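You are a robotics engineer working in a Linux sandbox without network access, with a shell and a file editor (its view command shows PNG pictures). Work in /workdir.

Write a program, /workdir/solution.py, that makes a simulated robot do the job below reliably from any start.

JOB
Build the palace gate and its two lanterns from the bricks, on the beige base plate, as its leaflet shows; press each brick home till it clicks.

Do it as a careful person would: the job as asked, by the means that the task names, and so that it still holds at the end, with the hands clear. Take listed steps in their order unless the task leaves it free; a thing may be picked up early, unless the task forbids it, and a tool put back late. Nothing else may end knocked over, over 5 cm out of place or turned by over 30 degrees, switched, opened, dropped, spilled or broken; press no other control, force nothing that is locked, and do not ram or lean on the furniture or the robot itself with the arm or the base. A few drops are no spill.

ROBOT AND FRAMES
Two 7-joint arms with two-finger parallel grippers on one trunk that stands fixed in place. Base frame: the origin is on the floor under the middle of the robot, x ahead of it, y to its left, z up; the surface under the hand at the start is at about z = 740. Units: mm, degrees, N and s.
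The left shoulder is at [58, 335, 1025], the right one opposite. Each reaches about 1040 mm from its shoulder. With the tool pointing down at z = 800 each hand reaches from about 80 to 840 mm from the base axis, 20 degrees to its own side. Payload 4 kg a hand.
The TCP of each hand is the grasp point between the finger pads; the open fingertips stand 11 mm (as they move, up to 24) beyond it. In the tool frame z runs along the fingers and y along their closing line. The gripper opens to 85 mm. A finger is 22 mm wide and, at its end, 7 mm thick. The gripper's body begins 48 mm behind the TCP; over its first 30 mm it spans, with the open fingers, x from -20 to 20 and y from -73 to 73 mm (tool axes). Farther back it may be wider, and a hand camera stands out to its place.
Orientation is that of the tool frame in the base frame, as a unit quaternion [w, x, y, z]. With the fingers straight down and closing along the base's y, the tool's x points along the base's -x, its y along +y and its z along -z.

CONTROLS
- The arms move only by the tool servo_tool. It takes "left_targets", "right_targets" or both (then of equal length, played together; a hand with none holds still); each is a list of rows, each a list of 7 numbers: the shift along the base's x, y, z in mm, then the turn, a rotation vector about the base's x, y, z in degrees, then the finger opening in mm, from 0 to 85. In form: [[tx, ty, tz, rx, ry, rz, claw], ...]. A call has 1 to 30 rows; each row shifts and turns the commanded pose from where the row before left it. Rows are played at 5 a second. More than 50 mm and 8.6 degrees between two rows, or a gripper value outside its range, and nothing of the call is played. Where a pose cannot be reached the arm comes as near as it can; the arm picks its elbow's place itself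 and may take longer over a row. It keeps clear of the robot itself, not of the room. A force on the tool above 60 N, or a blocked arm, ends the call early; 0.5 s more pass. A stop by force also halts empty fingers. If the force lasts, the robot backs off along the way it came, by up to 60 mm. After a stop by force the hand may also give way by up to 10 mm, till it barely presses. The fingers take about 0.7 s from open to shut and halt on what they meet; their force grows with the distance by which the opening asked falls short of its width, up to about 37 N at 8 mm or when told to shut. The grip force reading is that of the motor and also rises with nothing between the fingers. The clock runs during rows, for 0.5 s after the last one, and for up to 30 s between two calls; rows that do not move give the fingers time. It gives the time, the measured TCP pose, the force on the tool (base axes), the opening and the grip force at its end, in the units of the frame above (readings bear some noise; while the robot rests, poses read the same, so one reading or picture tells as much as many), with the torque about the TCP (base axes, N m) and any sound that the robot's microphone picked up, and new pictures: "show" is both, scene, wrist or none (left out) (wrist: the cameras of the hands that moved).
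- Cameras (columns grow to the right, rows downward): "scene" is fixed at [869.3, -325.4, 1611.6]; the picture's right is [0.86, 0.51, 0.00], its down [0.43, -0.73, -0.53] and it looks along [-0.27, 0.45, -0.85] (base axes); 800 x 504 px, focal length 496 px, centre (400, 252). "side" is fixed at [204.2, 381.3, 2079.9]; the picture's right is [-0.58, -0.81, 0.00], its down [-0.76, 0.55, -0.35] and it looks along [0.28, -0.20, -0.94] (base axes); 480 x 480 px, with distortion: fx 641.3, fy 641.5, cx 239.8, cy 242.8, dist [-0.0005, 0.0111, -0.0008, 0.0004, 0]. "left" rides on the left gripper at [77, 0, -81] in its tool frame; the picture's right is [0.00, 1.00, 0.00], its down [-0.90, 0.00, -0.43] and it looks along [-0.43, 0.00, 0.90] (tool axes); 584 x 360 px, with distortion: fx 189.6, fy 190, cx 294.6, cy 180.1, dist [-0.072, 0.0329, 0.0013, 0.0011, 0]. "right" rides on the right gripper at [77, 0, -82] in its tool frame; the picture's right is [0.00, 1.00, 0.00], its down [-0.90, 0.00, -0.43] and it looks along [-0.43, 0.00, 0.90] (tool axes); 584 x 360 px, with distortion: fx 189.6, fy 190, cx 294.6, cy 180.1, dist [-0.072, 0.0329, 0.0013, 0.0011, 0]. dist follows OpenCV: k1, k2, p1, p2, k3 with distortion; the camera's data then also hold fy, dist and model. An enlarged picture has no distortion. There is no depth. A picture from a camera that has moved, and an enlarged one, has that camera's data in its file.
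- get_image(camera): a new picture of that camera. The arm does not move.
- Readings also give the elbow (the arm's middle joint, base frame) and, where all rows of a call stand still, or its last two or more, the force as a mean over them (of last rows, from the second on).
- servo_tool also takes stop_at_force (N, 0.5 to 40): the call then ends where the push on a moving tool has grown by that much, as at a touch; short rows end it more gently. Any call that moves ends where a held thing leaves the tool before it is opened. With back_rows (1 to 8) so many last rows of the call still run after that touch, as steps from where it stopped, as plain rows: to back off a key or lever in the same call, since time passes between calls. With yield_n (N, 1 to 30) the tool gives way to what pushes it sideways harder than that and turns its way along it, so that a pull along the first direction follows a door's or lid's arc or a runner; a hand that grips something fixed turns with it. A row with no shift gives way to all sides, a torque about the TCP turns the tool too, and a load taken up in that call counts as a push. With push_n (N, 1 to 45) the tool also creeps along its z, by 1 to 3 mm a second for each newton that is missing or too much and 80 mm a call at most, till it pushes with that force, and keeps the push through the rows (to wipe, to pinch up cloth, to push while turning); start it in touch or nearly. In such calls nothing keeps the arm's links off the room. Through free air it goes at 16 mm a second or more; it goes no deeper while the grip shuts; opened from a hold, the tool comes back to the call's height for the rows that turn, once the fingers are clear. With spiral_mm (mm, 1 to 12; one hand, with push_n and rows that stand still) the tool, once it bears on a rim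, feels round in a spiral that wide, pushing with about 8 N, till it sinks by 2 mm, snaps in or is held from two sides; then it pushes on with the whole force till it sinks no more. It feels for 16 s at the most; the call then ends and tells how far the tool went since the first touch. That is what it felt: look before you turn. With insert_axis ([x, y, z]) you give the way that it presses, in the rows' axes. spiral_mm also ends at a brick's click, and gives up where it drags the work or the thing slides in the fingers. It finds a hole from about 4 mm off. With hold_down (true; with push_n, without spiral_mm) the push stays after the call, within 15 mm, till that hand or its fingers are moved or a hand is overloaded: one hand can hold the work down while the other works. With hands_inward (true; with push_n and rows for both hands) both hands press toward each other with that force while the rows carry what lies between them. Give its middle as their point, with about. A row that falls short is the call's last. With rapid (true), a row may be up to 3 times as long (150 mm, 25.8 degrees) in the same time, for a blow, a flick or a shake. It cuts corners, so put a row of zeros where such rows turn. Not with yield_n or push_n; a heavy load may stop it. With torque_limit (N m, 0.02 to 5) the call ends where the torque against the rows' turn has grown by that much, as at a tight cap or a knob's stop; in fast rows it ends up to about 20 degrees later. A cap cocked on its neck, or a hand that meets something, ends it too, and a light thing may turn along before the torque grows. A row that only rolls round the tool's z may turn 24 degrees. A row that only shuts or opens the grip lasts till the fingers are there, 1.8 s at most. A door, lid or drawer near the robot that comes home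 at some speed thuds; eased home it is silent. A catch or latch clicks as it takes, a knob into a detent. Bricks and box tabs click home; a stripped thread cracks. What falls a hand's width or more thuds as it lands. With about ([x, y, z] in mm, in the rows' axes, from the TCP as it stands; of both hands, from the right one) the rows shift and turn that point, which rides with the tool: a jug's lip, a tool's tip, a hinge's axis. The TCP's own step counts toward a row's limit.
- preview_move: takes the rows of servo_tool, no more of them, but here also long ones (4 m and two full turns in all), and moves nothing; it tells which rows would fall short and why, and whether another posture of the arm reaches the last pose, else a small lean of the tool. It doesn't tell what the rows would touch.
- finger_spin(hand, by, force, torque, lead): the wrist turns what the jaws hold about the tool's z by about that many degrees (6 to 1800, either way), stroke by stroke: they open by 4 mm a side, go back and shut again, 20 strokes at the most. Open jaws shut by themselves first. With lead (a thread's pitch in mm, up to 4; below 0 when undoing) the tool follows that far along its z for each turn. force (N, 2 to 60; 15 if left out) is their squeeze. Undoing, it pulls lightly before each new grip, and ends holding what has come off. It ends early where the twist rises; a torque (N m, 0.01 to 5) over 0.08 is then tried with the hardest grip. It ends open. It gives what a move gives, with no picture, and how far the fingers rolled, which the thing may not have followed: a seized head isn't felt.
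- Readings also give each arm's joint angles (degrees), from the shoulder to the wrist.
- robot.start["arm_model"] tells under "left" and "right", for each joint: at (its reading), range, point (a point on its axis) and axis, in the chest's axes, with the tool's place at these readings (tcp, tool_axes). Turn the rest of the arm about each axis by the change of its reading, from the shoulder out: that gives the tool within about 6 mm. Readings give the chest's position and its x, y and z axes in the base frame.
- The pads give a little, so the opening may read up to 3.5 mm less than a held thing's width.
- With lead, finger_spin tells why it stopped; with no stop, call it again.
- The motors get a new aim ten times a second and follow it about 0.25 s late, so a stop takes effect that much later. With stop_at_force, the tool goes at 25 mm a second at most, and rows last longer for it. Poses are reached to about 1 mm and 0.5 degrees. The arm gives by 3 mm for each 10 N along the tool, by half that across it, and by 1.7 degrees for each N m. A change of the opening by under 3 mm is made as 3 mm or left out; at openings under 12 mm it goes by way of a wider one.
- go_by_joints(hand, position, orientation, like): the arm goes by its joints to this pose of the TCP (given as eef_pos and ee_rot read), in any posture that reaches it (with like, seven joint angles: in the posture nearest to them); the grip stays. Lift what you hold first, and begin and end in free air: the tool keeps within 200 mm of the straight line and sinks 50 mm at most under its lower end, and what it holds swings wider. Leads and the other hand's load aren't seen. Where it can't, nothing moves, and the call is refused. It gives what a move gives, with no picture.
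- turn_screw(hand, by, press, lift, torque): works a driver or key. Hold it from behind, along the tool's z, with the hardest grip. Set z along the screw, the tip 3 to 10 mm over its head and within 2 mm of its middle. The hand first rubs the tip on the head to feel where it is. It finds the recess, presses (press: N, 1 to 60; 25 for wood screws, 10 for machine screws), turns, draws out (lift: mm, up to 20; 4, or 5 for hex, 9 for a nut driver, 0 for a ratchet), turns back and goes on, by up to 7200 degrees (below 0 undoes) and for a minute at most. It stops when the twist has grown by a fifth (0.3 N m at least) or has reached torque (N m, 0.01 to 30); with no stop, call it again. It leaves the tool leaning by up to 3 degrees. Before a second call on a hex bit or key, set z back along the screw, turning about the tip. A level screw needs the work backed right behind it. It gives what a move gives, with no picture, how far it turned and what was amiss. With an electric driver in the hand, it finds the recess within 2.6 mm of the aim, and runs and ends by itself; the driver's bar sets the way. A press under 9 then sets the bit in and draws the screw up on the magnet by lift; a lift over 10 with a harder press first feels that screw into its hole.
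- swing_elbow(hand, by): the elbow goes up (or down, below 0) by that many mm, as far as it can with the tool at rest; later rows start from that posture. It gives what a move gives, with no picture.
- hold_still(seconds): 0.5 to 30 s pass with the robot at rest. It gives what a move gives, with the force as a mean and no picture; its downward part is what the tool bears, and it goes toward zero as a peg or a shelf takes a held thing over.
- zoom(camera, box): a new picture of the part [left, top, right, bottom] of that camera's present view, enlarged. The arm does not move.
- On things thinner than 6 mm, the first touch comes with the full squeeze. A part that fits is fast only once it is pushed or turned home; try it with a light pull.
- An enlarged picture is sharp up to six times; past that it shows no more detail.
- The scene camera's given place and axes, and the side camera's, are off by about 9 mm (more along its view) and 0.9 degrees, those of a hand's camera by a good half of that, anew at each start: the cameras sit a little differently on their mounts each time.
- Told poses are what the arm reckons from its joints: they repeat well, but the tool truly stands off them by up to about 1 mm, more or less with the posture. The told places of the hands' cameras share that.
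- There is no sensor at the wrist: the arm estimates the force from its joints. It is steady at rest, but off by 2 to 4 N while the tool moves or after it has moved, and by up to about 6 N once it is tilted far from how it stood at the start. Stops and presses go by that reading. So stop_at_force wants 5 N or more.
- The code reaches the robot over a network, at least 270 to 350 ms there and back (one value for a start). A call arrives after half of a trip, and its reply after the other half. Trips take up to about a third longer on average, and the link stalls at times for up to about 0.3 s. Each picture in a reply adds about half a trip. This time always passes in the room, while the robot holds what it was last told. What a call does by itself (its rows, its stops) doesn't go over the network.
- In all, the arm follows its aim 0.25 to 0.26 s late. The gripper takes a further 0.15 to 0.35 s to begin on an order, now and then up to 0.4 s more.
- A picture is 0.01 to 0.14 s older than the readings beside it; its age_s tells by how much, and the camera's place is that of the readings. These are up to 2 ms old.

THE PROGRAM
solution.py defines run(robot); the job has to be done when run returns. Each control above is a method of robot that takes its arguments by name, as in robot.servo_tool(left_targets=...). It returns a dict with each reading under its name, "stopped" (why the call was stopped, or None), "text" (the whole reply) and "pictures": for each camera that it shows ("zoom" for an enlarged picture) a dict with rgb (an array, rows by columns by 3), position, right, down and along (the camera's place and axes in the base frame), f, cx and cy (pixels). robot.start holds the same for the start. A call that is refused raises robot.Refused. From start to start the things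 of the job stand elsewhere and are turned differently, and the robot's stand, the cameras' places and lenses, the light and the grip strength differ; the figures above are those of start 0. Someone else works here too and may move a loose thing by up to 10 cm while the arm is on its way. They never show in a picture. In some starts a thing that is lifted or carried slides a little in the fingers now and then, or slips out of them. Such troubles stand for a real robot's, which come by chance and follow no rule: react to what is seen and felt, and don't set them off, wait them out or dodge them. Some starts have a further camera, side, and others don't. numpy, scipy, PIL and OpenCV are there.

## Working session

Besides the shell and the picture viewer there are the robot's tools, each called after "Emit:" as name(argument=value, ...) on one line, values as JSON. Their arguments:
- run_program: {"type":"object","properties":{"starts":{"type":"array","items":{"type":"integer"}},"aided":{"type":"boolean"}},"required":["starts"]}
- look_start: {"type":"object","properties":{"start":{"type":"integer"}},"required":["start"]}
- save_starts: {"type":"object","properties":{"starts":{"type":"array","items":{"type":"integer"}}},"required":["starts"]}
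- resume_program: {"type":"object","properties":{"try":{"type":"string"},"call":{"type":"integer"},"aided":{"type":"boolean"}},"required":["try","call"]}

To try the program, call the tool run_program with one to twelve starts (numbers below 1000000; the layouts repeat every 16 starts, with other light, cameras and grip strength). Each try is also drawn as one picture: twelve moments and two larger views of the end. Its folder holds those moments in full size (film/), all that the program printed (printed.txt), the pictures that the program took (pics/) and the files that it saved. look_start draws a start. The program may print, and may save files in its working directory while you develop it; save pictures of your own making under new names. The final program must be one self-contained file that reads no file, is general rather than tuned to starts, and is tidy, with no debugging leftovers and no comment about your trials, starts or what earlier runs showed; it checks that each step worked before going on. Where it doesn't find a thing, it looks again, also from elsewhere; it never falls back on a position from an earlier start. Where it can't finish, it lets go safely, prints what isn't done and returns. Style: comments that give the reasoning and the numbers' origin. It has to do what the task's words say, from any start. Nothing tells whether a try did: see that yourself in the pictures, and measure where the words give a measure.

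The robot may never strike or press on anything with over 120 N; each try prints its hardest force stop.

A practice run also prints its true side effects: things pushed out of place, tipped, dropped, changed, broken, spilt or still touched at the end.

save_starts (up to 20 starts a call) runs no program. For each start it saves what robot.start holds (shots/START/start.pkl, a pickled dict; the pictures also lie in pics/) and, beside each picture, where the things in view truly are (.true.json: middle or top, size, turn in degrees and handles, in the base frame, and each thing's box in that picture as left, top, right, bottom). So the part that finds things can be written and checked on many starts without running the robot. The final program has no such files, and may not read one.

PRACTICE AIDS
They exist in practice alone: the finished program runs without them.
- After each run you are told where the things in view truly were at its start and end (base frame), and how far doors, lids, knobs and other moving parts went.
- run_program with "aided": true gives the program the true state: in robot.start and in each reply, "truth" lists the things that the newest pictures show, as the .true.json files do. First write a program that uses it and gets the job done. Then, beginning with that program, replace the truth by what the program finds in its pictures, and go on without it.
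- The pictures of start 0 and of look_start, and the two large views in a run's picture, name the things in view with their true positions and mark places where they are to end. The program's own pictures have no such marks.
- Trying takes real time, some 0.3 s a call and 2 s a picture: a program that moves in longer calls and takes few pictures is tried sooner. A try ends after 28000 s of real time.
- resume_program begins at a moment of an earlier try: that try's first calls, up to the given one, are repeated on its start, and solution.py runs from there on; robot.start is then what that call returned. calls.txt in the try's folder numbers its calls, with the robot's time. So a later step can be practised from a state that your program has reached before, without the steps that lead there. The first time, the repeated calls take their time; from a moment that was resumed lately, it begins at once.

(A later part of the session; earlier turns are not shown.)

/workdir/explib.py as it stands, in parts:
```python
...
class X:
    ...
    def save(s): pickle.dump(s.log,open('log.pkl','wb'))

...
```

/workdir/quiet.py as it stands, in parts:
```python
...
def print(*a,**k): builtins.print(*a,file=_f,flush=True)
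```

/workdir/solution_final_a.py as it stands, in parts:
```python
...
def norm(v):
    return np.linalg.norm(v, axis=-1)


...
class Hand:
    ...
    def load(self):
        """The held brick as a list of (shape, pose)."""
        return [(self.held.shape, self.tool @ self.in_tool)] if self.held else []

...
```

View /workdir/v/ends026.png

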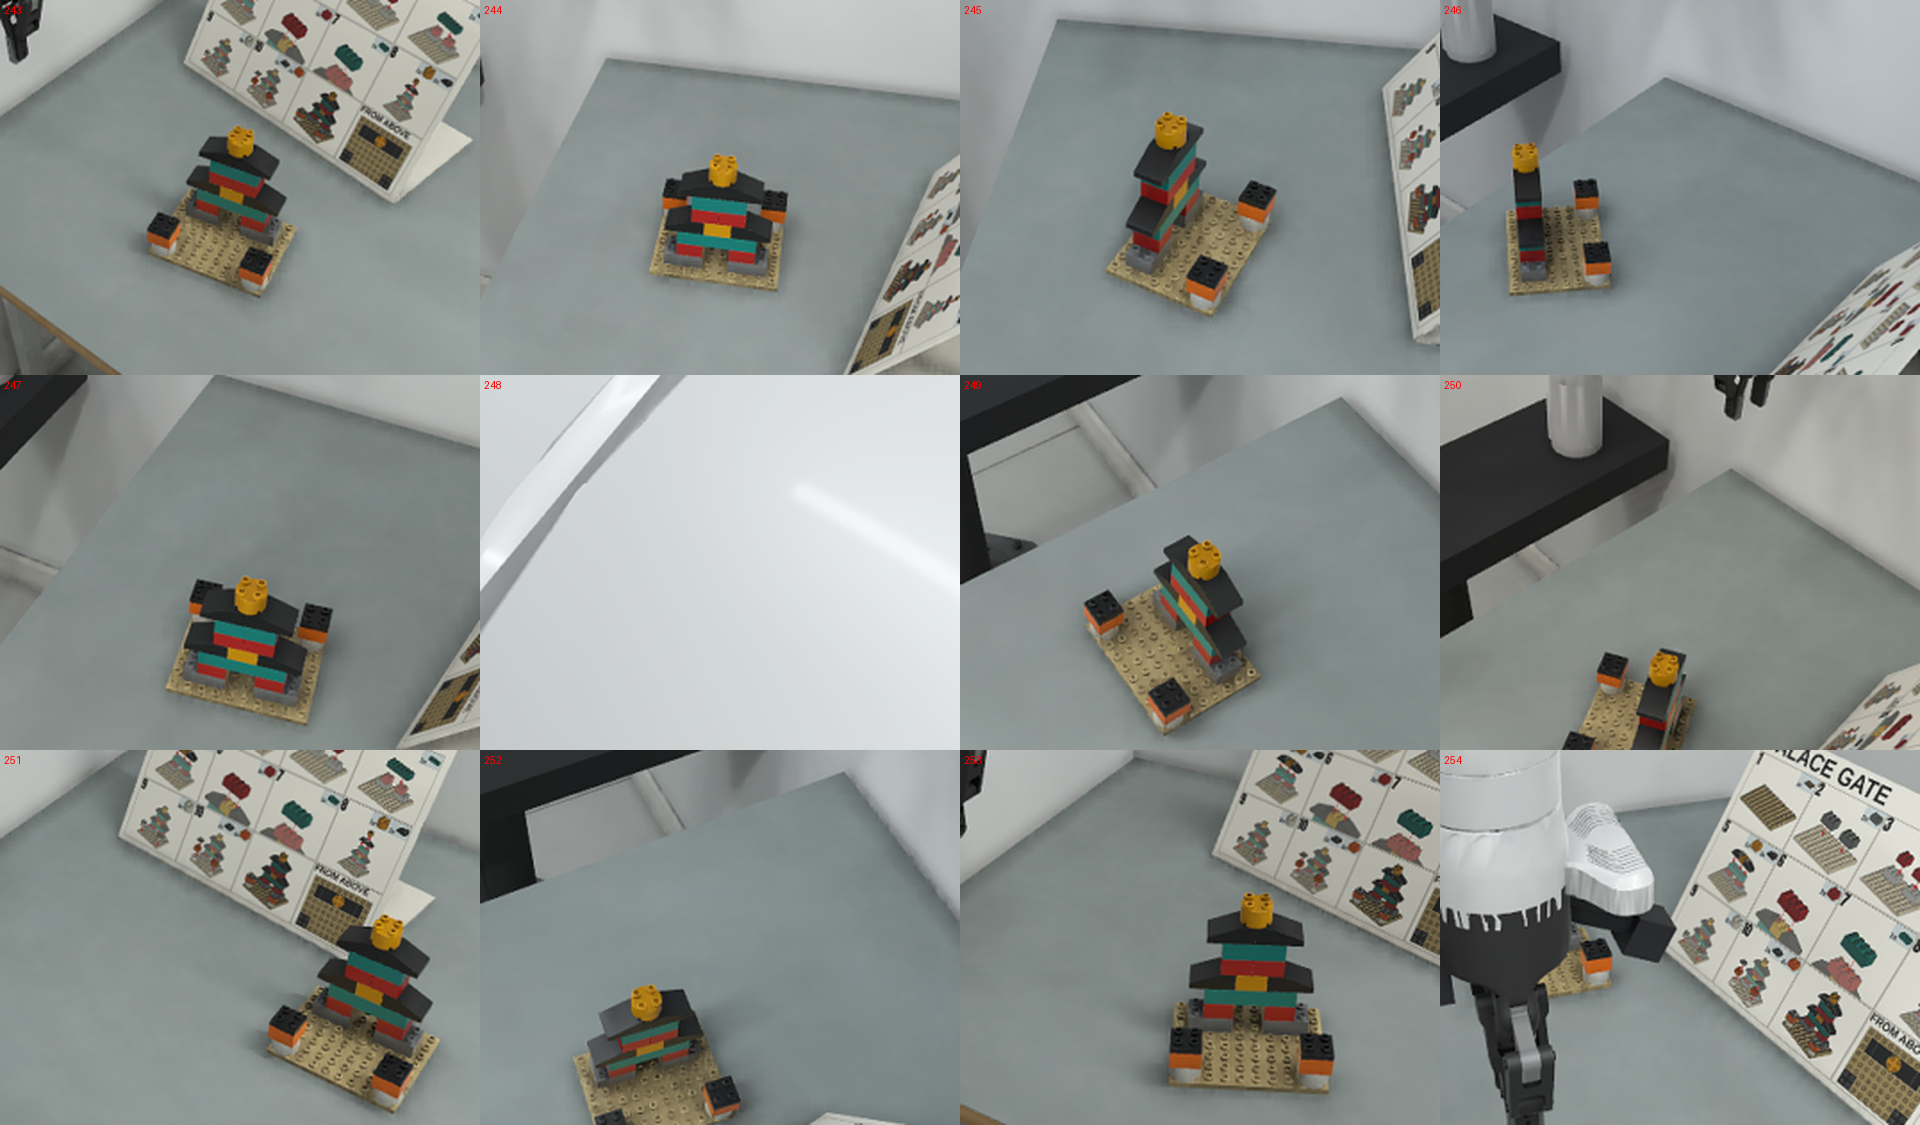

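```bash
cd /workdir; cat runs/026_start243/pics/576_zoom.json; echo; cat > /tmp/ends2.py <<'E'
import glob, numpy as np
from PIL import Image, ImageDraw
rows=[]
for s in (248,250,252,254):
    fs=sorted(glob.glob(f'runs/026_start{s}/pics/*_zoom.png'))[-12:]
    fs=[fs[i] for i in (-9,-6,-3,-1)]
    r=[]
    for f in fs:
        im=Image.open(f).convert('RGB').resize((480,295)); ImageDraw.Draw(im).text((4,4),f'{s} '+f[-12:-9],fill=(255,0,255)); r.append(np.array(im))
    rows.append(np.hstack(r))
Image.fromarray(np.vstack(rows)).save('v/ends026b.png')
E
python3 /tmp/ends2.py; grep -n "^class Job" -A330 solution.py | sed -n 1,330p | cut -d- -f2- | cut -c1-125
```

```text
{"position": [573.2, 19.5, 894.5], "right": [0.2079, -0.9782, 0.0038], "down": [-0.8828, -0.1859, 0.4313], "along": [-0.4212, -0.093, -0.9022], "f": 328.4, "cx": 473.0, "cy": 256.8, "age_s": 0.05}
1939:class Job:
    """Carries out the plans, checks each step and gets over setbacks."""

    def __init__(self, robot):
        self.scene = Scene(robot)
        self.planner = Planner(self.scene)
        self.origin = None      # where the plate lay at first

    def prepare(self):
        """Surveys the table, if need be from nearer and from farther."""
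        for ahead in (590, 500, 660):
            try:
                self.scene.survey(ahead)
                break
            except Setback as setback:
                failure = setback
        else:
            raise failure
        self.planner.orient_plate()
        self.origin = self.scene.plate[:3, 3]

    # -------------------------------------------------------------- taking a brick and setting it down

    def take(self, plan):
        """Measures the brick from its hover, since it may have been moved, then grasps and lifts it."""
        scene, hand, brick, grip = self.scene, plan.hand, plan.brick, plan.grip
        scene.rest(scene.other(hand))
        room = scene.room(hand, brick)
        hand.set_opening(min(grip.opening, hand.asked))
        scene.travel(hand, shifted(brick.pose @ grip.tool, grip.lift(brick.pose)),
                     can_take(hand.arm, brick.pose, grip, room)[1])
        hand.set_opening(grip.opening)
        for _ in range(3):
            scene.sight(hand, brick)
            if not can_take(hand.arm, brick.pose, grip, room, 1.0):
                raise Setback(f"the {brick.kind} needs another grip")
            tool, lift = brick.pose @ grip.tool, grip.lift(brick.pose)
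            offset = norm((shifted(tool, lift) - hand.tool)[:3, 3])
            if offset > 1.5:
                hand.move(shifted(tool, lift))
            if offset < 5:
                break
        feel = grip.lowest < 2
        hand.move(shifted(tool, Z * 3 * feel), stop_at_force=10)
        if hand.tool[2, 3] > tool[2, 3] + 5:
            raise Setback("the fingers met something on the way down", brick.middle)
        if feel:
            # The arm's 1 mm of doubt is much on a 6.4 mm edge: feel for the table, then clear it.
            hand.nudge(-Z * 11, pace=0.8, stop_at_force=5)
            hand.move(shifted(hand.tool, Z * (tip_length(grip.width) - tip_length(grip.opening) + 1.0)))
        scene.bricks.remove(brick)
        hand.grasp(brick, grip)
        hand.nudge(lift, pace=10)
        if not hand.measure_held() and plan.final:
            raise Setback(f"the {brick.kind} is not seen in the fingers")

    def put_down(self, plan):
        """Lowers the held brick onto the table till it touches, and lets go."""
        scene, hand, brick, goal = self.scene, plan.hand, plan.brick, plan.goal
        room = scene.room(hand)
        # A brick that sits oddly in the fingers is let go from the pose that was meant.
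        found = can_take(hand.arm, goal, hand.grip, room, 1.0)
        scene.travel(hand, shifted(goal @ hand.grip.tool, hand.grip.lift(goal)), found[1] if found else 0)
        hand.measure_held()
        grip = hand.grip.holding(hand.in_tool)
        if not can_take(hand.arm, goal, grip, room, 1.0):
            grip = hand.grip
        hand.move(shifted(goal @ grip.tool, Z * 3), stop_at_force=10)
        if not hand.stopped:
            hand.nudge(-Z * 8, pace=1.0, stop_at_force=5)
        brick.pose = brick.shape.settled(hand.tool @ hand.in_tool)
        hand.let_go(grip.opening)
        scene.bricks.append(brick)
        hand.nudge(grip.lift(goal))

    # -------------------------------------------------------------- pressing a brick home

    def measure_home(self, hand, local):
        """The tool's pose with the held brick home; brick and seat are seen by the same camera from the same place."""
        if not hand.measure_held():
            raise Setback(f"the {hand.held.kind} is not seen in the fingers")
        seat = self.scene.measure_plate(hand, local, hand.load())[1] @ local
        return flat(*seat[:3, 3], yaw_of(seat)) @ inv(hand.in_tool)

    def feel_for_studs(self, hand, home, radius):
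        """Sets the brick on the studs with 3.5 N and circles, till it drops 1 mm onto their rounded rims.

        It has to be within about 0.5 mm for that. Once it is, it takes the light plate along, and leaves
        it a little toward where the circling ends: so that is the side on which the plate lay at first.
        """
        shape, rim = hand.held.shape, shifted(home, Z * STUD_HEIGHT)
        middle = carry(rim @ hand.in_tool, (0, 0, 0))
        twist = np.degrees(0.2 * radius / shape.half[0]) * (shape.half[0] > 20)
        back = self.origin - self.scene.plate[:3, 3]
        last = np.degrees(np.arctan2(back[1], back[0])) + 15
        aims = [rim, hand.leaning(rim, 3.5), hand.leaning(rim, 3.5)]
        for k, r in enumerate([*np.linspace(1.0, radius, 18), radius / 2, 0]):
            step = turn(Z, last + 55 * (k - 18)) @ X * r
            about = pose(middle + step, turn(Z, twist * np.sin(k * 1.7) * (r > 0))) @ pose(-middle)
            aims.append(hand.leaning(about @ rim, 3.5))
        hand.through(aims)

    def press(self, hand, home, local):
        """Presses the held brick onto its studs as far as the grip allows."""
        scene = self.scene
        own = local[:3, 3]
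        # A neighbour in the same course leaves 0.3 mm of room, so the brick passes its top 2 mm aside.
        aside = sum((unit(own - other[:3, 3]) for _, other in MODEL[:scene.built]
                     if abs(other[2, 3] - own[2]) < 1 and norm(own - other[:3, 3]) < 50), np.zeros(3))
        aside = scene.plate[:3, :3] @ aside * 2
        if norm((home - hand.tool)[:2, 3]) > 2 or aside.any():
            hand.move(shifted(home, Z * SEAT_HOVER + aside))
        hand.move(shifted(home, Z * 7.5 + aside), stop_at_force=10)
        if hand.stopped:
            raise Setback("the brick met something on the way down", home[:3, 3])
        clicks = hand.clicks
        for radius in (2.4, 2.8, 3.2, 3.6, 3.6):    # the arm's slack takes up the first millimetre
            hand.move(shifted(home, Z * 7))
            self.feel_for_studs(hand, home, radius)
            home = self.measure_home(hand, local)
            miss = (hand.tool - home)[:3, 3]
            if norm(miss[:2]) < 1.5 and miss[2] < STUD_HEIGHT + 1.5:
                # The pads hold about as many newtons along them as the grip force reads.
                hand.push_down(min(0.85 * hand.squeeze, 32))
                if hand.clicks > clicks:
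                    return
                home = self.measure_home(hand, local)
                miss = (hand.tool - home)[:3, 3]
            if norm(miss[:2]) < 1.5 and miss[2] < STUD_HEIGHT - 0.7:
                return      # it has caught; the fingertips will do the rest
            hand.move(shifted(hand.tool, Z * 4))
        raise Setback(f"the {hand.held.kind} would not go onto its studs", home[:3, 3])

    def seat(self, plan):
        """Brings the held brick over its seat, presses it home, lets go and checks it."""
        scene, hand = self.scene, plan.hand
        local, home = inv(scene.plate) @ plan.goal, None
        for _ in range(3):
            seat = scene.plate @ local
            found = can_seat(hand.arm, seat, hand.grip.holding(hand.in_tool), scene.room(hand), 0)
            if not found:
                raise Setback(f"the {plan.brick.kind} cannot be seated as it sits in the fingers")
            hover = shifted(seat @ inv(hand.in_tool), Z * SEAT_HOVER)
            if home is not None and norm((hover - hand.tool)[:3, 3]) < 10:
                break
            scene.travel(hand, hover, found[1])
            home = self.measure_home(hand, local)
        clicks = hand.clicks
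        try:
            self.press(hand, home, local)
        finally:
            # A brick that may have caught is never lifted: the plate would come along.
            if hand.held and (hand.tool @ hand.in_tool)[2, 3] < seat[2, 3] + STUD_HEIGHT + 2:
                hand.let_go(plan.grip.width + 10)
        hand.nudge(Z * SEAT_HOVER)
        self.finish(hand, hand.clicks > clicks)

    def press_on_top(self, hand, index):
        """From its hover, presses on a brick's studs with the shut fingertips; tells whether something clicked."""
        kind, local = MODEL[index]
        shape, hover, opening, clicks = KINDS[kind], hand.aim, hand.asked, hand.clicks
        axes = hover[:3, :3]
        hand.set_opening(0)
        for x in (-12,) if shape.form == "slope" else (0, -24, 24) if shape.half[0] > 30 else (0,):
            top = carry(self.scene.plate @ local, (x, 0, shape.height + 2 * STUD_HEIGHT))
            tool = pose(top - axes[:, 2] * tip_length(0) + Z * 11 * abs(axes[2, 0]), axes)
            hand.move(shifted(tool, Z * 6))
            hand.nudge(-Z * 20, pace=1.5, stop_at_force=6)
            if hand.stopped:
                hand.push_down(46)      # the arm pushes no harder than this before it counts as blocked
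            hand.move(shifted(tool, Z * 10))
            if hand.clicks > clicks:
                break
        hand.move(hover)
        hand.set_opening(opening)
        return hand.clicks > clicks

    def finish(self, hand, clicked):
        """From its hover, checks the brick on the next seat, presses it again if need be and counts it as built."""
        scene = self.scene
        kind, local = MODEL[scene.built]
        gap = scene.inspect(hand)
        for _ in range(3):      # a joint that sticks just short of home may snap in only at a later press
            if clicked and (gap is None or gap < 1.5):
                break
            clicked = self.press_on_top(hand, scene.built) or clicked
            gap = scene.inspect(hand)
        # The studs begin to hold at a gap of 3 mm; a brick well below that is not taken off again.
        if not clicked and (gap is None or gap > 2.2):
            raise Setback(f"the {kind} is not home", carry(scene.plate, local[:3, 3]))
        scene.built += 1

    def visit(self, index):
        """Brings an empty hand to the hover over a seat, and gives that hand."""
        scene = self.scene
        ways = self.planner.seatings(index)
        if not ways:
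            raise Setback(f"the place of the {MODEL[index][0]} is out of reach")
        _, hand, grip = ways[0]
        seat = scene.plate @ MODEL[index][1]
        scene.rest(scene.other(hand))
        hand.set_opening(grip.width + 10)
        swivel = can_seat(hand.arm, seat, grip, scene.room(hand), 0)[1]
        scene.travel(hand, shifted(seat @ grip.tool, Z * SEAT_HOVER), swivel)
        return hand

    def make_fast(self):
        """Each brick clicks once, and a joint that springs open pops: if a click is owed, presses on all tops."""
        scene = self.scene
        places = np.array([local[:3, 3] for _, local in MODEL])
        for index, place in enumerate(places):
            on_top = not ((norm(places[:, :2] - place[:2]) < 70) & (places[:, 2] > place[2])).any()
            if on_top and sum(hand.clicks for hand in scene.hands) < len(MODEL):
                hand = self.visit(index)
                scene.measure_plate(hand, MODEL[index][1], [])
                self.press_on_top(hand, index)

    # -------------------------------------------------------------- the whole of it

    def recover(self, setback):
        """Lifts the hands, finds out how things lie now and sets down what is held."""
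        scene = self.scene
        for hand in scene.hands:
            hand.back_off()
        if setback.point is not None or scene.missing():
            scene.search(scene.plate[:3, 3] if setback.point is None else setback.point)
        for hand in scene.hands:
            if hand.held:
                self.put_down(self.planner.plan_aside(hand))
        # A brick that stands on the next seat may have caught there, so it is pressed before it is ever lifted.
        kind, local = MODEL[scene.built]
        seat = carry(scene.plate @ local, KINDS[kind].middle)
        for brick in scene.bricks:
            if brick.kind == kind and brick.up[2] > 0.98 and norm(brick.middle - seat) < 7:
                scene.bricks.remove(brick)
                try:
                    self.finish(self.visit(scene.built), False)
                except Setback:
                    scene.bricks.append(brick)
                return

    def build(self):
        """Runs errands till the model stands, or till many in a row have brought no brick home."""
        scene, planner = self.scene, self.planner
        # From afar a black cap may pass for a slope, so the search for a missing brick begins at a surplus one.
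        setback = Setback("some bricks were not seen", scene.strike_doubtful()) if scene.missing() else None
        errands = 0
        while scene.built < len(MODEL):
            built = scene.built
            try:
                if setback:
                    self.recover(setback)
                    setback = None
                else:
                    plan = planner.plan()
                    errands += 1
                    self.take(plan)
                    (self.seat if plan.final else self.put_down)(plan)
            except Setback as new:
                setback = new
                planner.failures += 1
            if scene.built > built:
                planner.failures = errands = 0
            elif planner.failures > 12 or errands > 20:
                raise setback or Setback("moving the bricks about does not help")
        self.make_fast()

    def clear_hands(self):
        """Sets down what is held and draws both arms in."""
        for hand in self.scene.hands * 2:       # one arm may be in the other's way the first time
            try:
                hand.back_off()
                if hand.held:
                    self.put_down(self.planner.plan_aside(hand))
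                self.scene.rest(hand)
            except Setback as setback:
                print(f"While clearing the hands: {setback}.")
                if hand.held:
                    hand.set_down_here()


def run(robot):
    job = Job(robot)
    try:
        job.prepare()
        job.build()
    except Setback as setback:
        left = ", ".join(kind for kind, _ in MODEL[job.scene.built:]) or "the last press on the tops"
        print(f"Not finished: {setback}. Still to do: {left}.")
    job.clear_hands()
    print(f"{job.scene.built} of {len(MODEL)} bricks are home.")
```

View /workdir/v/ends026b.png

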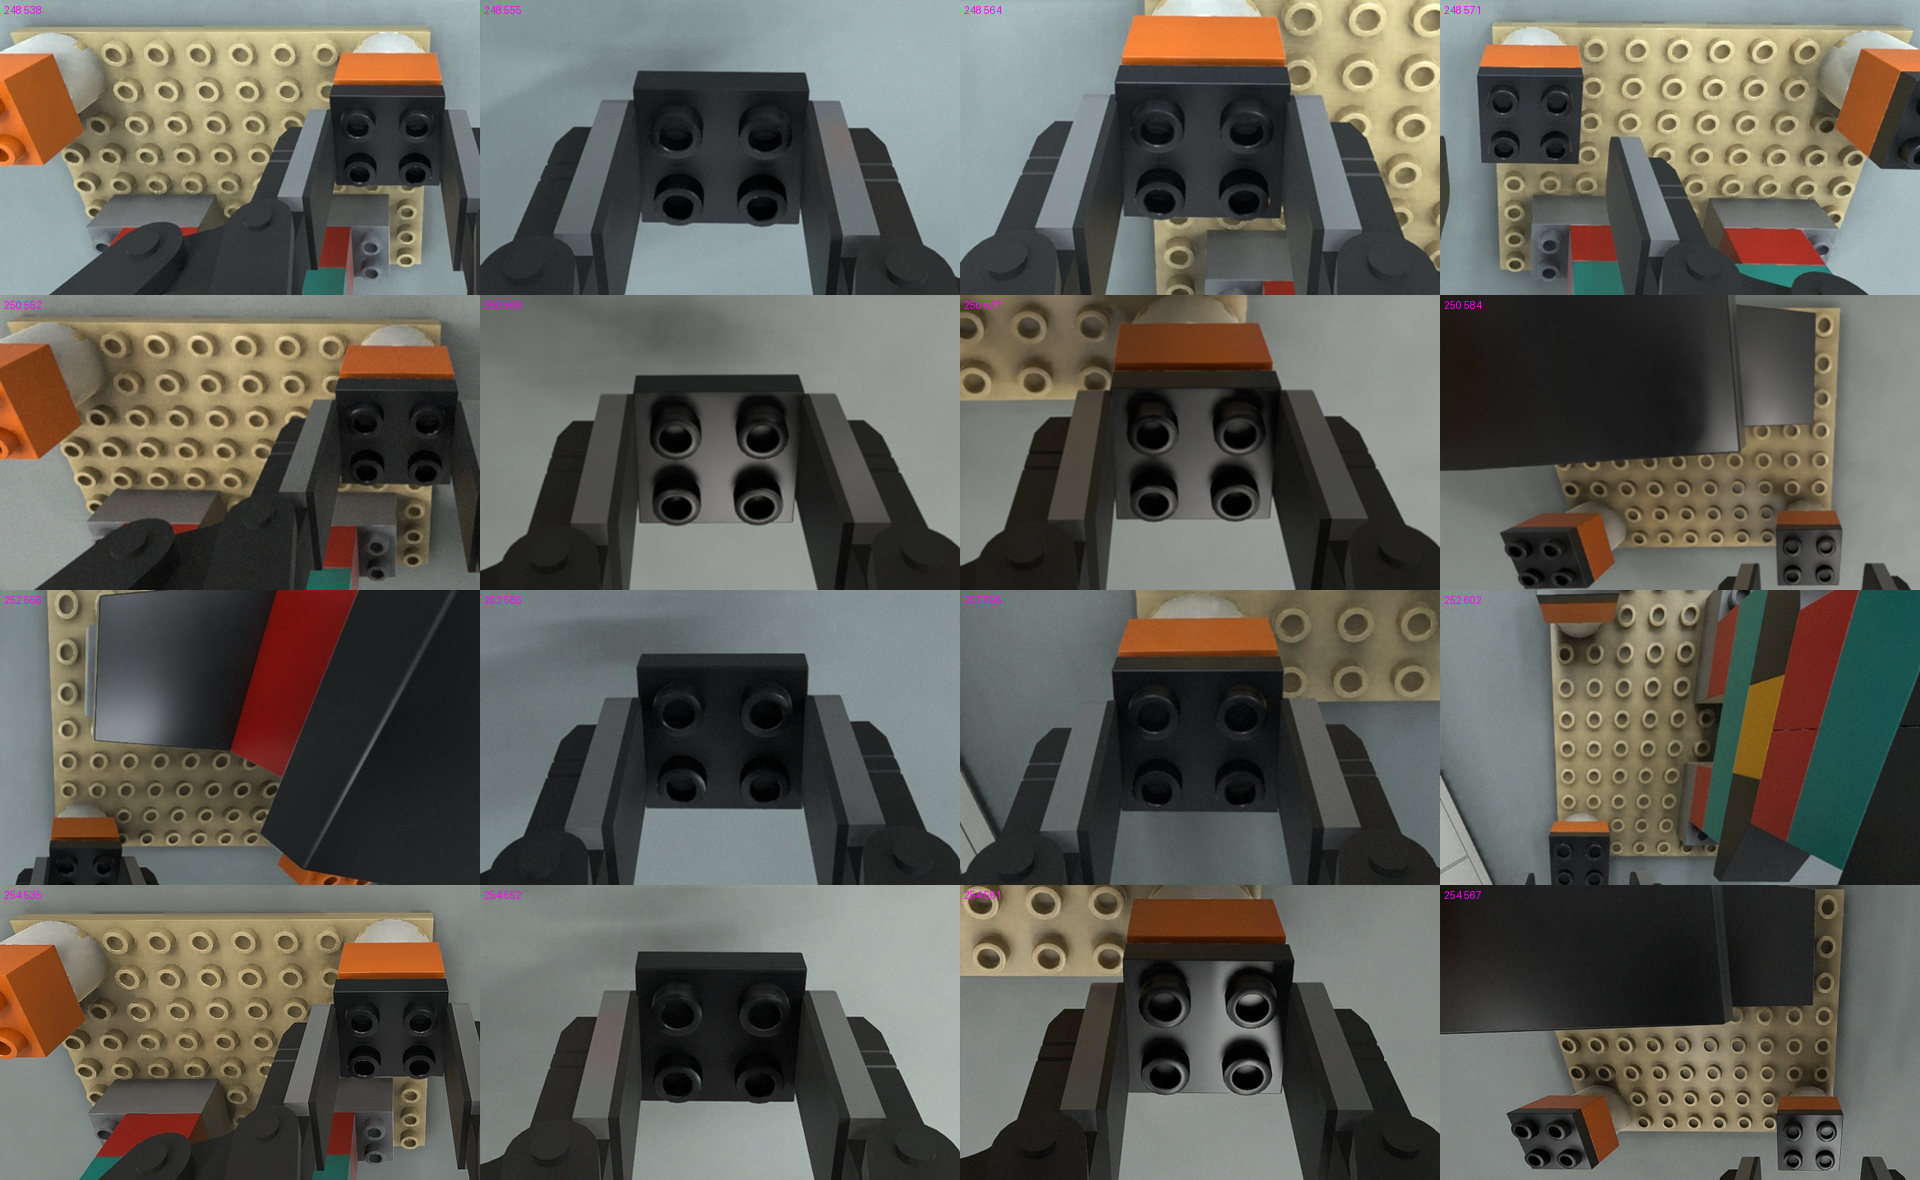

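```bash
cd /workdir; grep -n "    def search" -A42 solution.py | cut -d- -f2-; grep -n "    def look_over" -A30 solution.py | cut -d- -f2- ; grep -n "    def sight" -A32 solution.py | cut -d- -f2-; for s in $(seq 243 254); do echo -n "$s: "; awk '{c=substr($4,1,1); printf "%s", c}' runs/026_start$s/calls.txt | tail -c 60; echo; done; grep -hvE 'servo_tool|zoom|go_by_joints' runs/026_start*/calls.txt; wc -l runs/026_start*/calls.txt
```

```text
1674:    def search(self, point):
        """Looks round a point and, while a brick is missing, from another side and on over the whole table."""
        sweep = sorted((np.array([x, y, TABLE]) for x in (450, 700) for y in (-220, 90, 400)),
                       key=lambda spot: norm(spot - point))
        for spot in [point, point, self.plate[:3, 3], *sweep]:
            self.look_round(np.array([*spot[:2], TABLE]))
            if not self.missing():
                return

    def look_round(self, point):
        """Looks at the table round a point and puts right what is known of the plate and the bricks."""
        hand = min(self.hands, key=lambda hand: (
            not hand.held, norm(hand.arm.shoulder[:2] - point[:2]) + 100 * hand.parked))
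        self.rest(self.other(hand))
        stop = self.viewpoint(hand, point, 220, self.next_headings())
        if stop is None:
            return
        self.travel(hand, *stop, floor=TABLE + 220)     # over the finished gate, wherever it is
        if not hand.held:
            hand.set_opening(85)
        view = hand.look_wide().behind(hand.load())
        plate = find_assembly(view.behind(self.known()[self.built + 1:]), self.assembly(), self.plate)
        if plate.match > 0.45 and plate.share > 0.25:
            self.plate = flat(*plate.pose[:2, 3], TABLE, yaw_of(plate.pose))
        for brick in list(self.bricks):
            clear, parts = view.behind(self.known(brick)), alone(brick.shape)
            fit = Fit(clear, parts, brick.pose)
            if fit.share > 0.7 and (locate(clear, parts, [brick.pose], 7) or fit).match < 0.35:
                self.bricks.remove(brick)
        known = self.known()
        found = [brick for brick in find_bricks(view.behind(known), self.is_bare_table) if brick.quality > 0.62]
        self.bricks += found
        for kind in self.missing():
            known = self.known()
            spots = filter(self.is_in_the_open, [*busy_spots(view, known, 0.07), *covered_spots(plate)])
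            far = find_fallen(view.behind(known), sorted(spots, key=lambda spot: norm(spot - point)), kind, known)
            if far:
                self.look_closely(hand, kind, far)

    def look_closely(self, hand, kind, far):
        """Lists a brick that a far view promised, if a near and slanting one bears it out."""
        shape, known = KINDS[kind], self.known()
        middle = carry(far.pose, shape.middle)
1730:    def sight(self, hand, brick):
        """Measures a brick from the hand's hover over it."""
        shape, parts, known = brick.shape, alone(brick.shape), self.known(brick)
        view = hand.look_at(brick.middle + circle(8) * (shape.radius + 22)).behind(known)
        fit = locate(view, parts, spun(brick.pose, range(-9, 10, 3), shape.middle), 11)
        if fit and len(shape.studs) > 4:
            fit = best_row(view, parts, fit)
        if fit and (not brick.standing or fit.match < 0.55):
            fit = settle(view, shape, fit, known)
        if not fit or fit.match < 0.45 or not looks_like(view, brick.kind, fit.pose):
            self.bricks.remove(brick)
            raise Setback(f"the {brick.kind} is not where it was", brick.middle)
        brick.pose = fit.pose

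    def measure_plate(self, hand, local, cover):
        """A view of a seat on the plate, and the plate's pose in that camera's eyes; `cover` hides part of it."""
        corners = PLATE.body.corners
        points = np.vstack([carry(self.plate, corners), carry(self.plate @ local, corners * 0.3)])
        # On the bare plate only its ends tell one row of studs from the next, so that view is wider.
        view = hand.look_at(points, least=1.8 if self.built else 1.25)
        fit = fit_assembly(view.behind(cover), self.assembly(), spun(self.plate, (-2, -1, 0, 1, 2)), 7)
        if fit.match < 0.45:
            raise Setback("the plate is not where it was", self.plate[:3, 3])
        self.plate = flat(*fit.pose[:2, 3], TABLE, yaw_of(fit.pose))
        return view, fit.pose

    def inspect(self, hand):
        """How far the model's next brick stands over its seat; None if it is not seen there."""
        kind, local = MODEL[self.built]
        parts = alone(KINDS[kind])
        view, plate = self.measure_plate(hand, local, [(KINDS[kind], self.plate @ local)])
        view, seat = view.behind([(shape, plate @ at) for shape, at in self.assembly()[1:]]), plate @ local
        # The top of the gate is seen up to 1 mm aside of where the plate puts it; the gap is good to 1 mm too.
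243: zzsssszgggszssssszgggzzssszzssssszggszssssszgzzsssszzsssszsg
244: szgzzssszzssszzsszsssssssssszgggszssssszgggzzsssszzsssszsggg
245: zsssszggggszssssszgzzsssszzsssszggggszssssszgzzssszzsssszsgg
246: sszzsssszgggszsssssszgggzzssszzsssszgszssssszgzzssszzsssszsg
247: sszgzzssszzssszzsszsssssssszggggszssssszgggzzsssszzsssszsggg
248: zsssszgszsssssszgzzssszzsssszgggszssssszgggzzssszzssssszsggg
249: ssssszgggszssssszgggzzssszzsssszgggszssssszgzzssszzssssszsgg
250: zsssszgggszssssszgggzzssszzsssszgggszssssszgzzsssszzssssszsg
251: zzsssszgggszssssszgggzzssszzsssszgggszssssszgzzsssszzsssszsg
252: szgggszssssszgzzssszzsssssszggggszssssszgggzzssszzssssszsggg
253: zzsssszgggszssssszgggzzssszzssssszggszssssszgzzsssszzsssszsg
254: sssszgggszssssszgggzzssszzssssszgggszssssszgzzsssszzsssszsgg
   533 runs/026_start243/calls.txt
   586 runs/026_start244/calls.txt
   577 runs/026_start245/calls.txt
   542 runs/026_start246/calls.txt
   622 runs/026_start247/calls.txt
   524 runs/026_start248/calls.txt
   550 runs/026_start249/calls.txt
   534 runs/026_start250/calls.txt
   598 runs/026_start251/calls.txt
   552 runs/026_start252/calls.txt
   568 runs/026_start253/calls.txt
   519 runs/026_start254/calls.txt
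  6705 total
```

```bash
cd /workdir; cat > /tmp/seq.py <<'E'
import glob, json, numpy as np, sys
for s in range(243,255):
    fs=sorted(glob.glob(f'runs/026_start{s}/pics/*_zoom.json'))
    d=[(int(f.split('/')[-1][:3]),json.load(open(f))) for f in fs]
    # groups of pictures from one and the same camera place with 3 or more tiles, and high wide views
    out=[]; i=0
    while i<len(d):
        j=i
        while j+1<len(d) and np.linalg.norm(np.subtract(d[j+1][1]['position'],d[i][1]['position']))<1: j+=1
        if j-i+1>=3 or d[i][1]['f']<260: out.append(f"{d[i][0]}x{j-i+1}(z{d[i][1]['position'][2]:.0f},f{d[i][1]['f']:.0f})")
        i=j+1
    print(s,len(d),' '.join(out))
E
python3 /tmp/seq.py
```

```text
243 175 3x6(z1082,f485) 11x7(z1082,f485) 20x7(z1082,f485) 29x6(z1082,f485)
244 186 3x6(z1082,f485) 11x7(z1082,f485) 20x7(z1082,f485) 29x6(z1082,f485) 380x4(z956,f550)
245 188 3x6(z1081,f485) 11x7(z1082,f485) 20x7(z1082,f485) 29x6(z1082,f485) 545x6(z1042,f485)
246 180 3x6(z1082,f485) 11x7(z1082,f485) 20x7(z1082,f485) 29x6(z1083,f485) 367x6(z1042,f485)
247 195 3x6(z1082,f485) 11x7(z1082,f485) 20x7(z1082,f485) 29x6(z1082,f485) 185x4(z905,f366) 284x6(z1042,f485)
248 179 2x6(z1081,f485) 11x7(z1081,f485) 20x7(z1082,f485) 29x6(z1082,f485) 121x6(z1041,f485)
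249 182 2x6(z1082,f485) 11x7(z1081,f485) 21x7(z1082,f485) 30x6(z1082,f485) 219x6(z1042,f485)
250 175 2x6(z1081,f485) 11x7(z1082,f485) 21x7(z1082,f485) 30x6(z1082,f485)
251 186 3x6(z1082,f485) 11x7(z1082,f485) 21x7(z1083,f485) 30x6(z1082,f485)
252 182 2x6(z1081,f485) 11x7(z1082,f485) 21x7(z1082,f485) 30x6(z1082,f485) 217x6(z1042,f485)
253 183 4x6(z1082,f485) 12x7(z1081,f485) 21x7(z1082,f485) 30x6(z1082,f485) 69x6(z1043,f485)
254 172 2x6(z1081,f485) 10x7(z1082,f485) 20x7(z1083,f485) 29x6(z1082,f485)
```

```bash
cd /workdir; cat > /tmp/pre.py <<'E'
import glob, numpy as np
from PIL import Image, ImageDraw
rows=[]
for s,n in ((245,545),(246,367),(247,284),(248,121),(249,219),(252,217),(253,69)):
    fs=sorted(glob.glob(f'runs/026_start{s}/pics/*_zoom.png')); ids=[int(f.split('/')[-1][:3]) for f in fs]; k=ids.index(n)
    r=[]
    for i in (k-3,k-2,k-1,k+6,k+7,k+8):
        im=Image.open(fs[i]).convert('RGB').resize((320,197)); ImageDraw.Draw(im).text((4,4),f'{s} {ids[i]}'+(' after' if i>k else ''),fill=(255,0,255)); r.append(np.array(im))
    rows.append(np.hstack(r))
Image.fromarray(np.vstack(rows)).save('v/pre026.png')
E
python3 /tmp/pre.py
```

```text
(no output)
```

View /workdir/v/pre026.png

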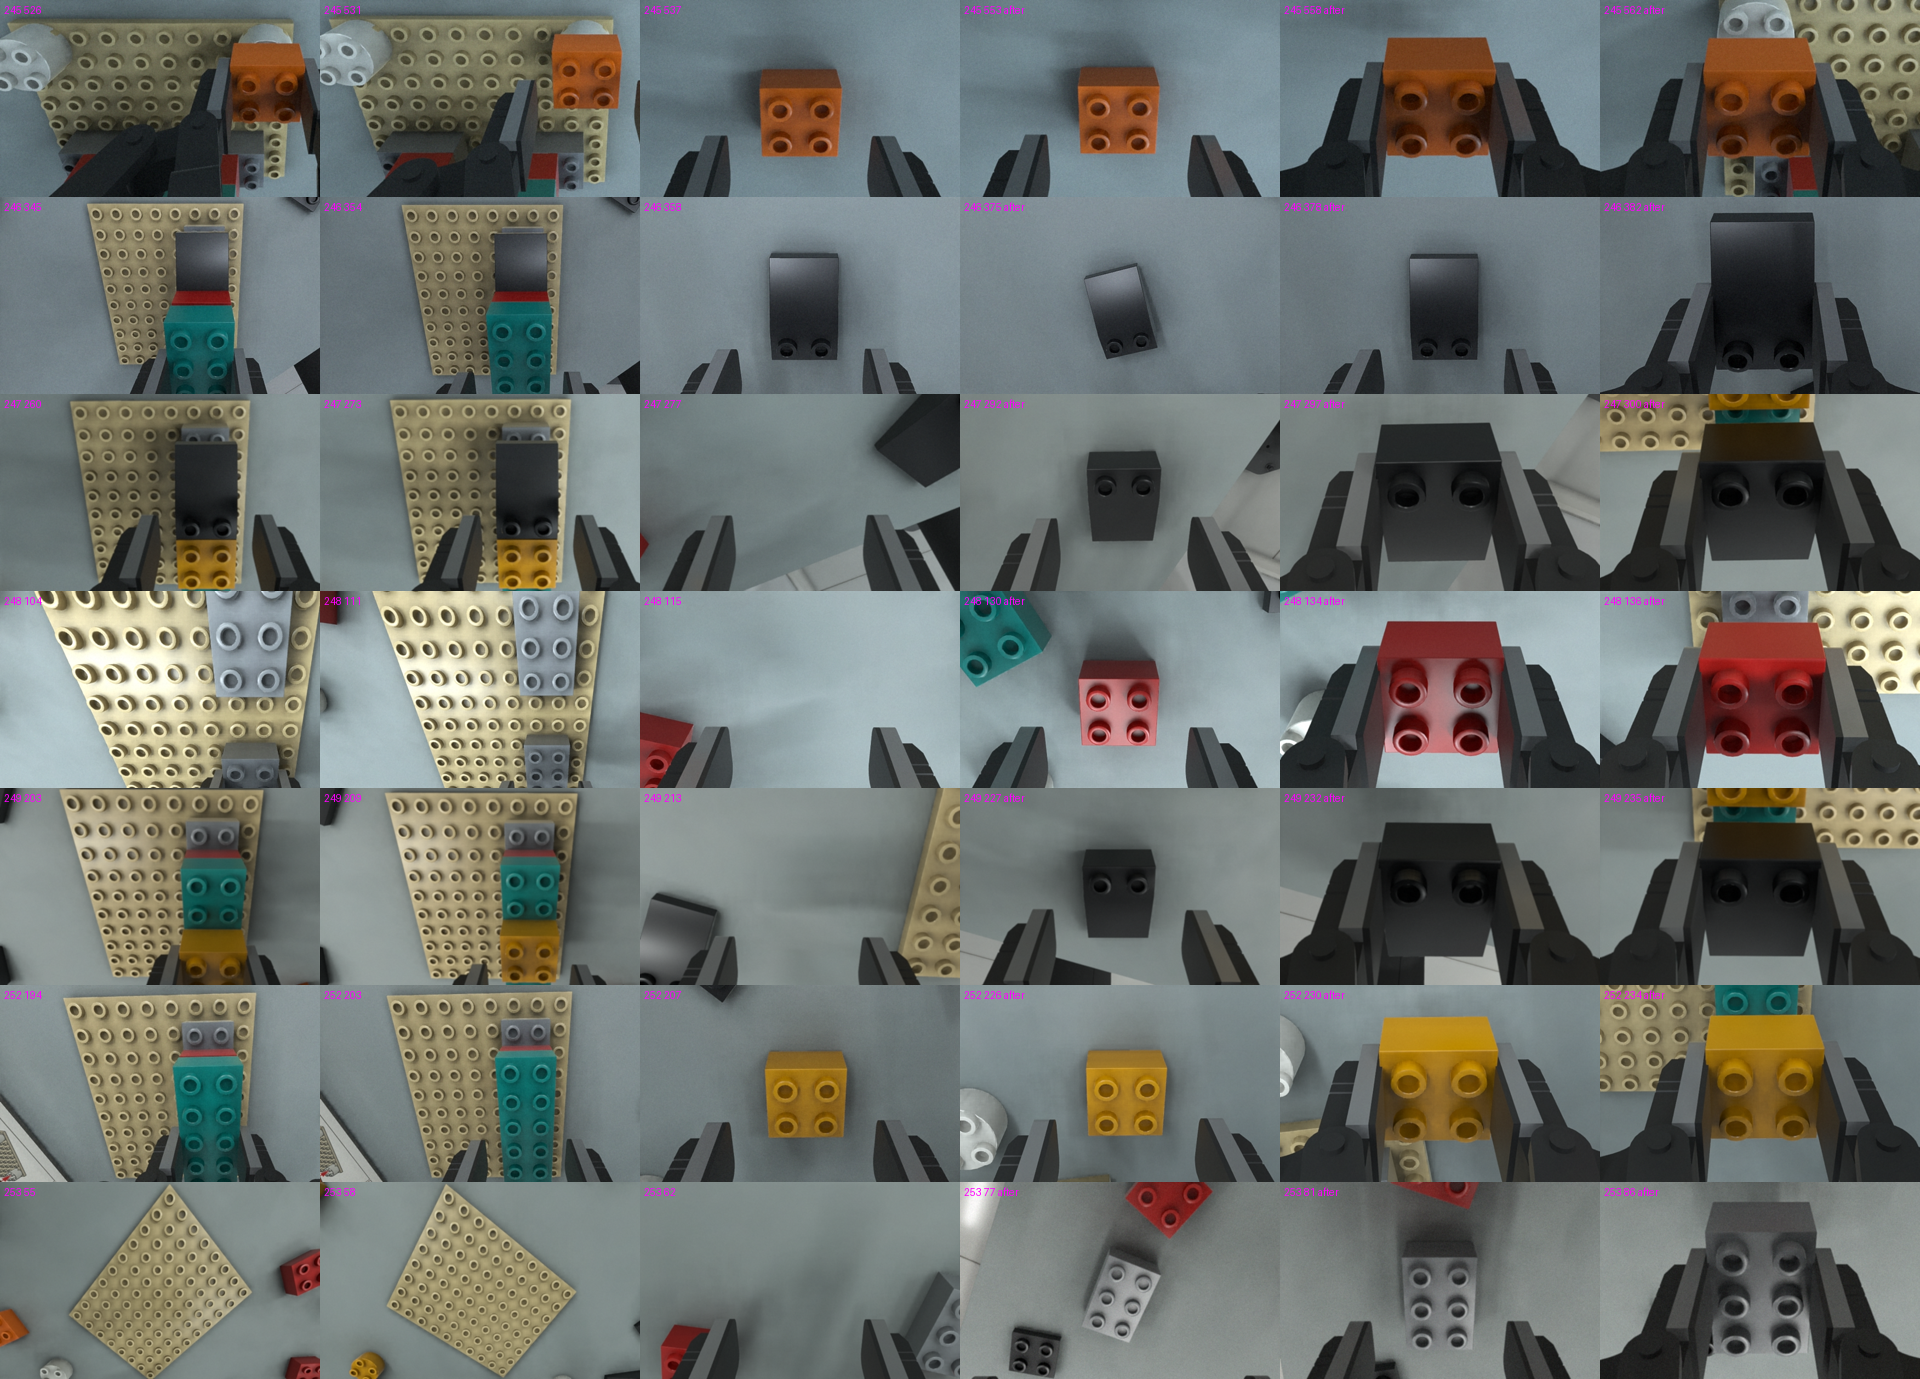

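```bash
cd /workdir; grep -n "    def grasp" -A26 solution.py | cut -d- -f2-; cat > /tmp/q.py <<'E'
import glob, json, numpy as np
for s,a,b,n in ((245,537,553,545),(246,358,378,367),(252,207,226,217)):
    P=lambda i: np.array(json.load(open(f'runs/026_start{s}/pics/{i:03d}_zoom.json'))['position'])
    def spot(i):
        d=json.load(open(f'runs/026_start{s}/pics/{i:03d}_zoom.json'))
        r=np.array(d['along'])+np.array(d['right'])*(292-d['cx'])/d['f']+np.array(d['down'])*(200-d['cy'])/d['f']
        p=np.array(d['position']); return (p+r*(755-p[2])/r[2]).round()
    print(s,'brick before',spot(a),'after',spot(b))
    L=[l.split() for l in open(f'runs/026_start{s}/calls.txt')]
    seq=''.join(l[3][0] for l in L)
    ks=[i for i in range(len(seq)) if seq[i:i+6]=='z'*6 and i>45]
    k=ks[0]
    print('  ',[ (L[i][0],L[i][3][0],round(float(L[i][1])-float(L[i-1][1]),1)) for i in range(k-10,k+1)])
    print('  ',[ (L[i][0],L[i][3][0],round(float(L[i][1])-float(L[i-1][1]),1)) for i in range(k+6,k+20)])
E
python3 /tmp/q.py; cat > /tmp/pre2.py <<'E'
import glob, numpy as np
from PIL import Image, ImageDraw
rows=[]
for s,n in ((244,380),(247,185)):
    fs=sorted(glob.glob(f'runs/026_start{s}/pics/*_zoom.png')); ids=[int(f.split('/')[-1][:3]) for f in fs]; k=ids.index(n)
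    r=[]
    for i in range(k-1,k+5):
        im=Image.open(fs[i]).convert('RGB').resize((292,180)); ImageDraw.Draw(im).text((4,4),f'{s} {ids[i]}',fill=(255,0,255)); r.append(np.array(im))
    rows.append(np.hstack(r))
Image.fromarray(np.vstack(rows)).save('v/pre026b.png')
E
python3 /tmp/pre2.py
```

```text
1429:    def grasp(self, brick, grip):
        self.set_opening(0)
        if not grip.width - 4 < self.opening < grip.opening - 9:
            self.set_opening(grip.opening)
            raise Setback(f"the fingers did not close on the {brick.kind}", brick.middle)
        off = (inv(self.tool) @ brick.pose - inv(grip.tool))[:3, 3]
        if self.opening < grip.width + 3:       # the pads lie on its faces, not on two corners
            grip = grip.holding(grip.squaring @ grip.in_tool)
        self.held, self.grip, self.in_tool = brick, grip, shifted(grip.in_tool, off * (1, 0, 1))

    def let_go(self, opening):
        self.held = None
        self.set_opening(opening)

    def set_down_here(self):
        """Lowers what is held till it touches something, and lets go."""
        brick, opening = self.held, self.grip.opening
        self.held = None
        drop = carry(self.tool @ self.in_tool, brick.shape.hull)[:, 2].min() - TABLE
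        self.nudge(-Z * (drop + 3), stop_at_force=6)
        self.set_opening(opening)
        self.back_off()

    # -------------------------------------------------------------- the camera

    def look(self, boxes):
        """One view from enlargements of parts [left, top, right, bottom] of the camera's picture."""
245 brick before [485. 368. 755.] after [518. 300. 755.]
   [('486', 'g', 2.2), ('487', 's', 1.5), ('488', 'z', 0.4), ('489', 's', 2.6), ('490', 's', 1.9), ('491', 's', 1.8), ('492', 's', 1.4), ('493', 'g', 2.5), ('494', 'g', 5.5), ('495', 's', 1.8), ('496', 'z', 0.3)]
   [('502', 's', 4.4), ('503', 'g', 5.1), ('504', 'z', 0.3), ('505', 's', 2.7), ('506', 's', 2.1), ('507', 's', 1.7), ('508', 'z', 0.4), ('509', 'g', 2.0), ('510', 'g', 3.6), ('511', 'g', 1.3), ('512', 'z', 0.4), ('513', 'z', 0.7), ('514', 's', 2.4), ('515', 's', 1.1)]
246 brick before [727.  86. 755.] after [727.  80. 755.]
   [('314', 'g', 1.7), ('315', 's', 1.5), ('316', 'z', 0.4), ('317', 's', 2.7), ('318', 's', 2.0), ('319', 's', 1.7), ('320', 's', 1.2), ('321', 'g', 1.7), ('322', 'g', 9.4), ('323', 's', 1.8), ('324', 'z', 0.4)]
   [('330', 'g', 40.3), ('331', 'z', 0.3), ('332', 's', 19.9), ('333', 'g', 1.8), ('334', 'z', 0.3), ('335', 's', 2.6), ('336', 's', 2.2), ('337', 's', 1.6), ('338', 'z', 0.4), ('339', 'g', 1.5), ('340', 'g', 4.5), ('341', 'z', 0.3), ('342', 'z', 0.6), ('343', 's', 2.2)]
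252 brick before [ 561. -153.  755.] after [ 579. -101.  755.]
   [('174', 's', 2.3), ('175', 'z', 0.4), ('176', 's', 1.2), ('177', 's', 2.4), ('178', 's', 1.9), ('179', 's', 1.9), ('180', 's', 1.2), ('181', 'g', 2.7), ('182', 'g', 2.5), ('183', 'g', 5.7), ('184', 'z', 0.3)]
   [('190', 's', 4.4), ('191', 'g', 2.9), ('192', 'z', 0.4), ('193', 's', 2.5), ('194', 's', 2.2), ('195', 's', 1.6), ('196', 'z', 0.4), ('197', 'g', 1.5), ('198', 'g', 2.9), ('199', 'z', 0.3), ('200', 'z', 0.7), ('201', 's', 2.1), ('202', 's', 1.1), ('203', 's', 5.8)]
```

View /workdir/v/pre026b.png

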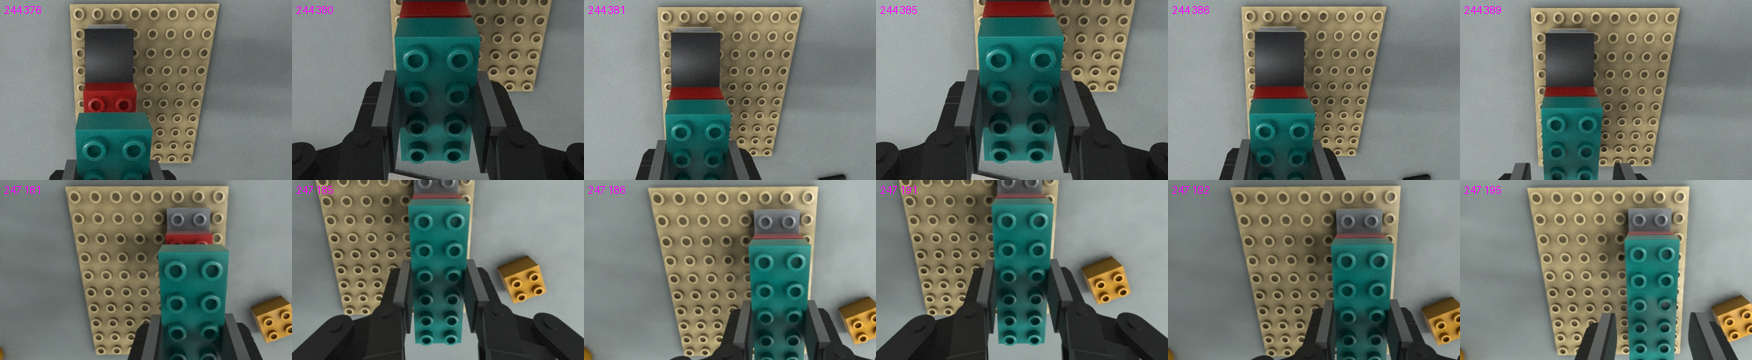

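```bash
cd /workdir; cmp solution.py solution_final_a.py && cat > solution.py <<'E'
def run(robot):
    s = robot.start
    print("stopped:", s.get("stopped"), "| heard:", s.get("heard"))
    for h in ("left", "right"):
        print(h, s.get(h + "_eef_pos"), "opening", s.get(h + "_opening"), "grip", s.get(h + "_grip_force"))
E
```

```text
(no output)
```

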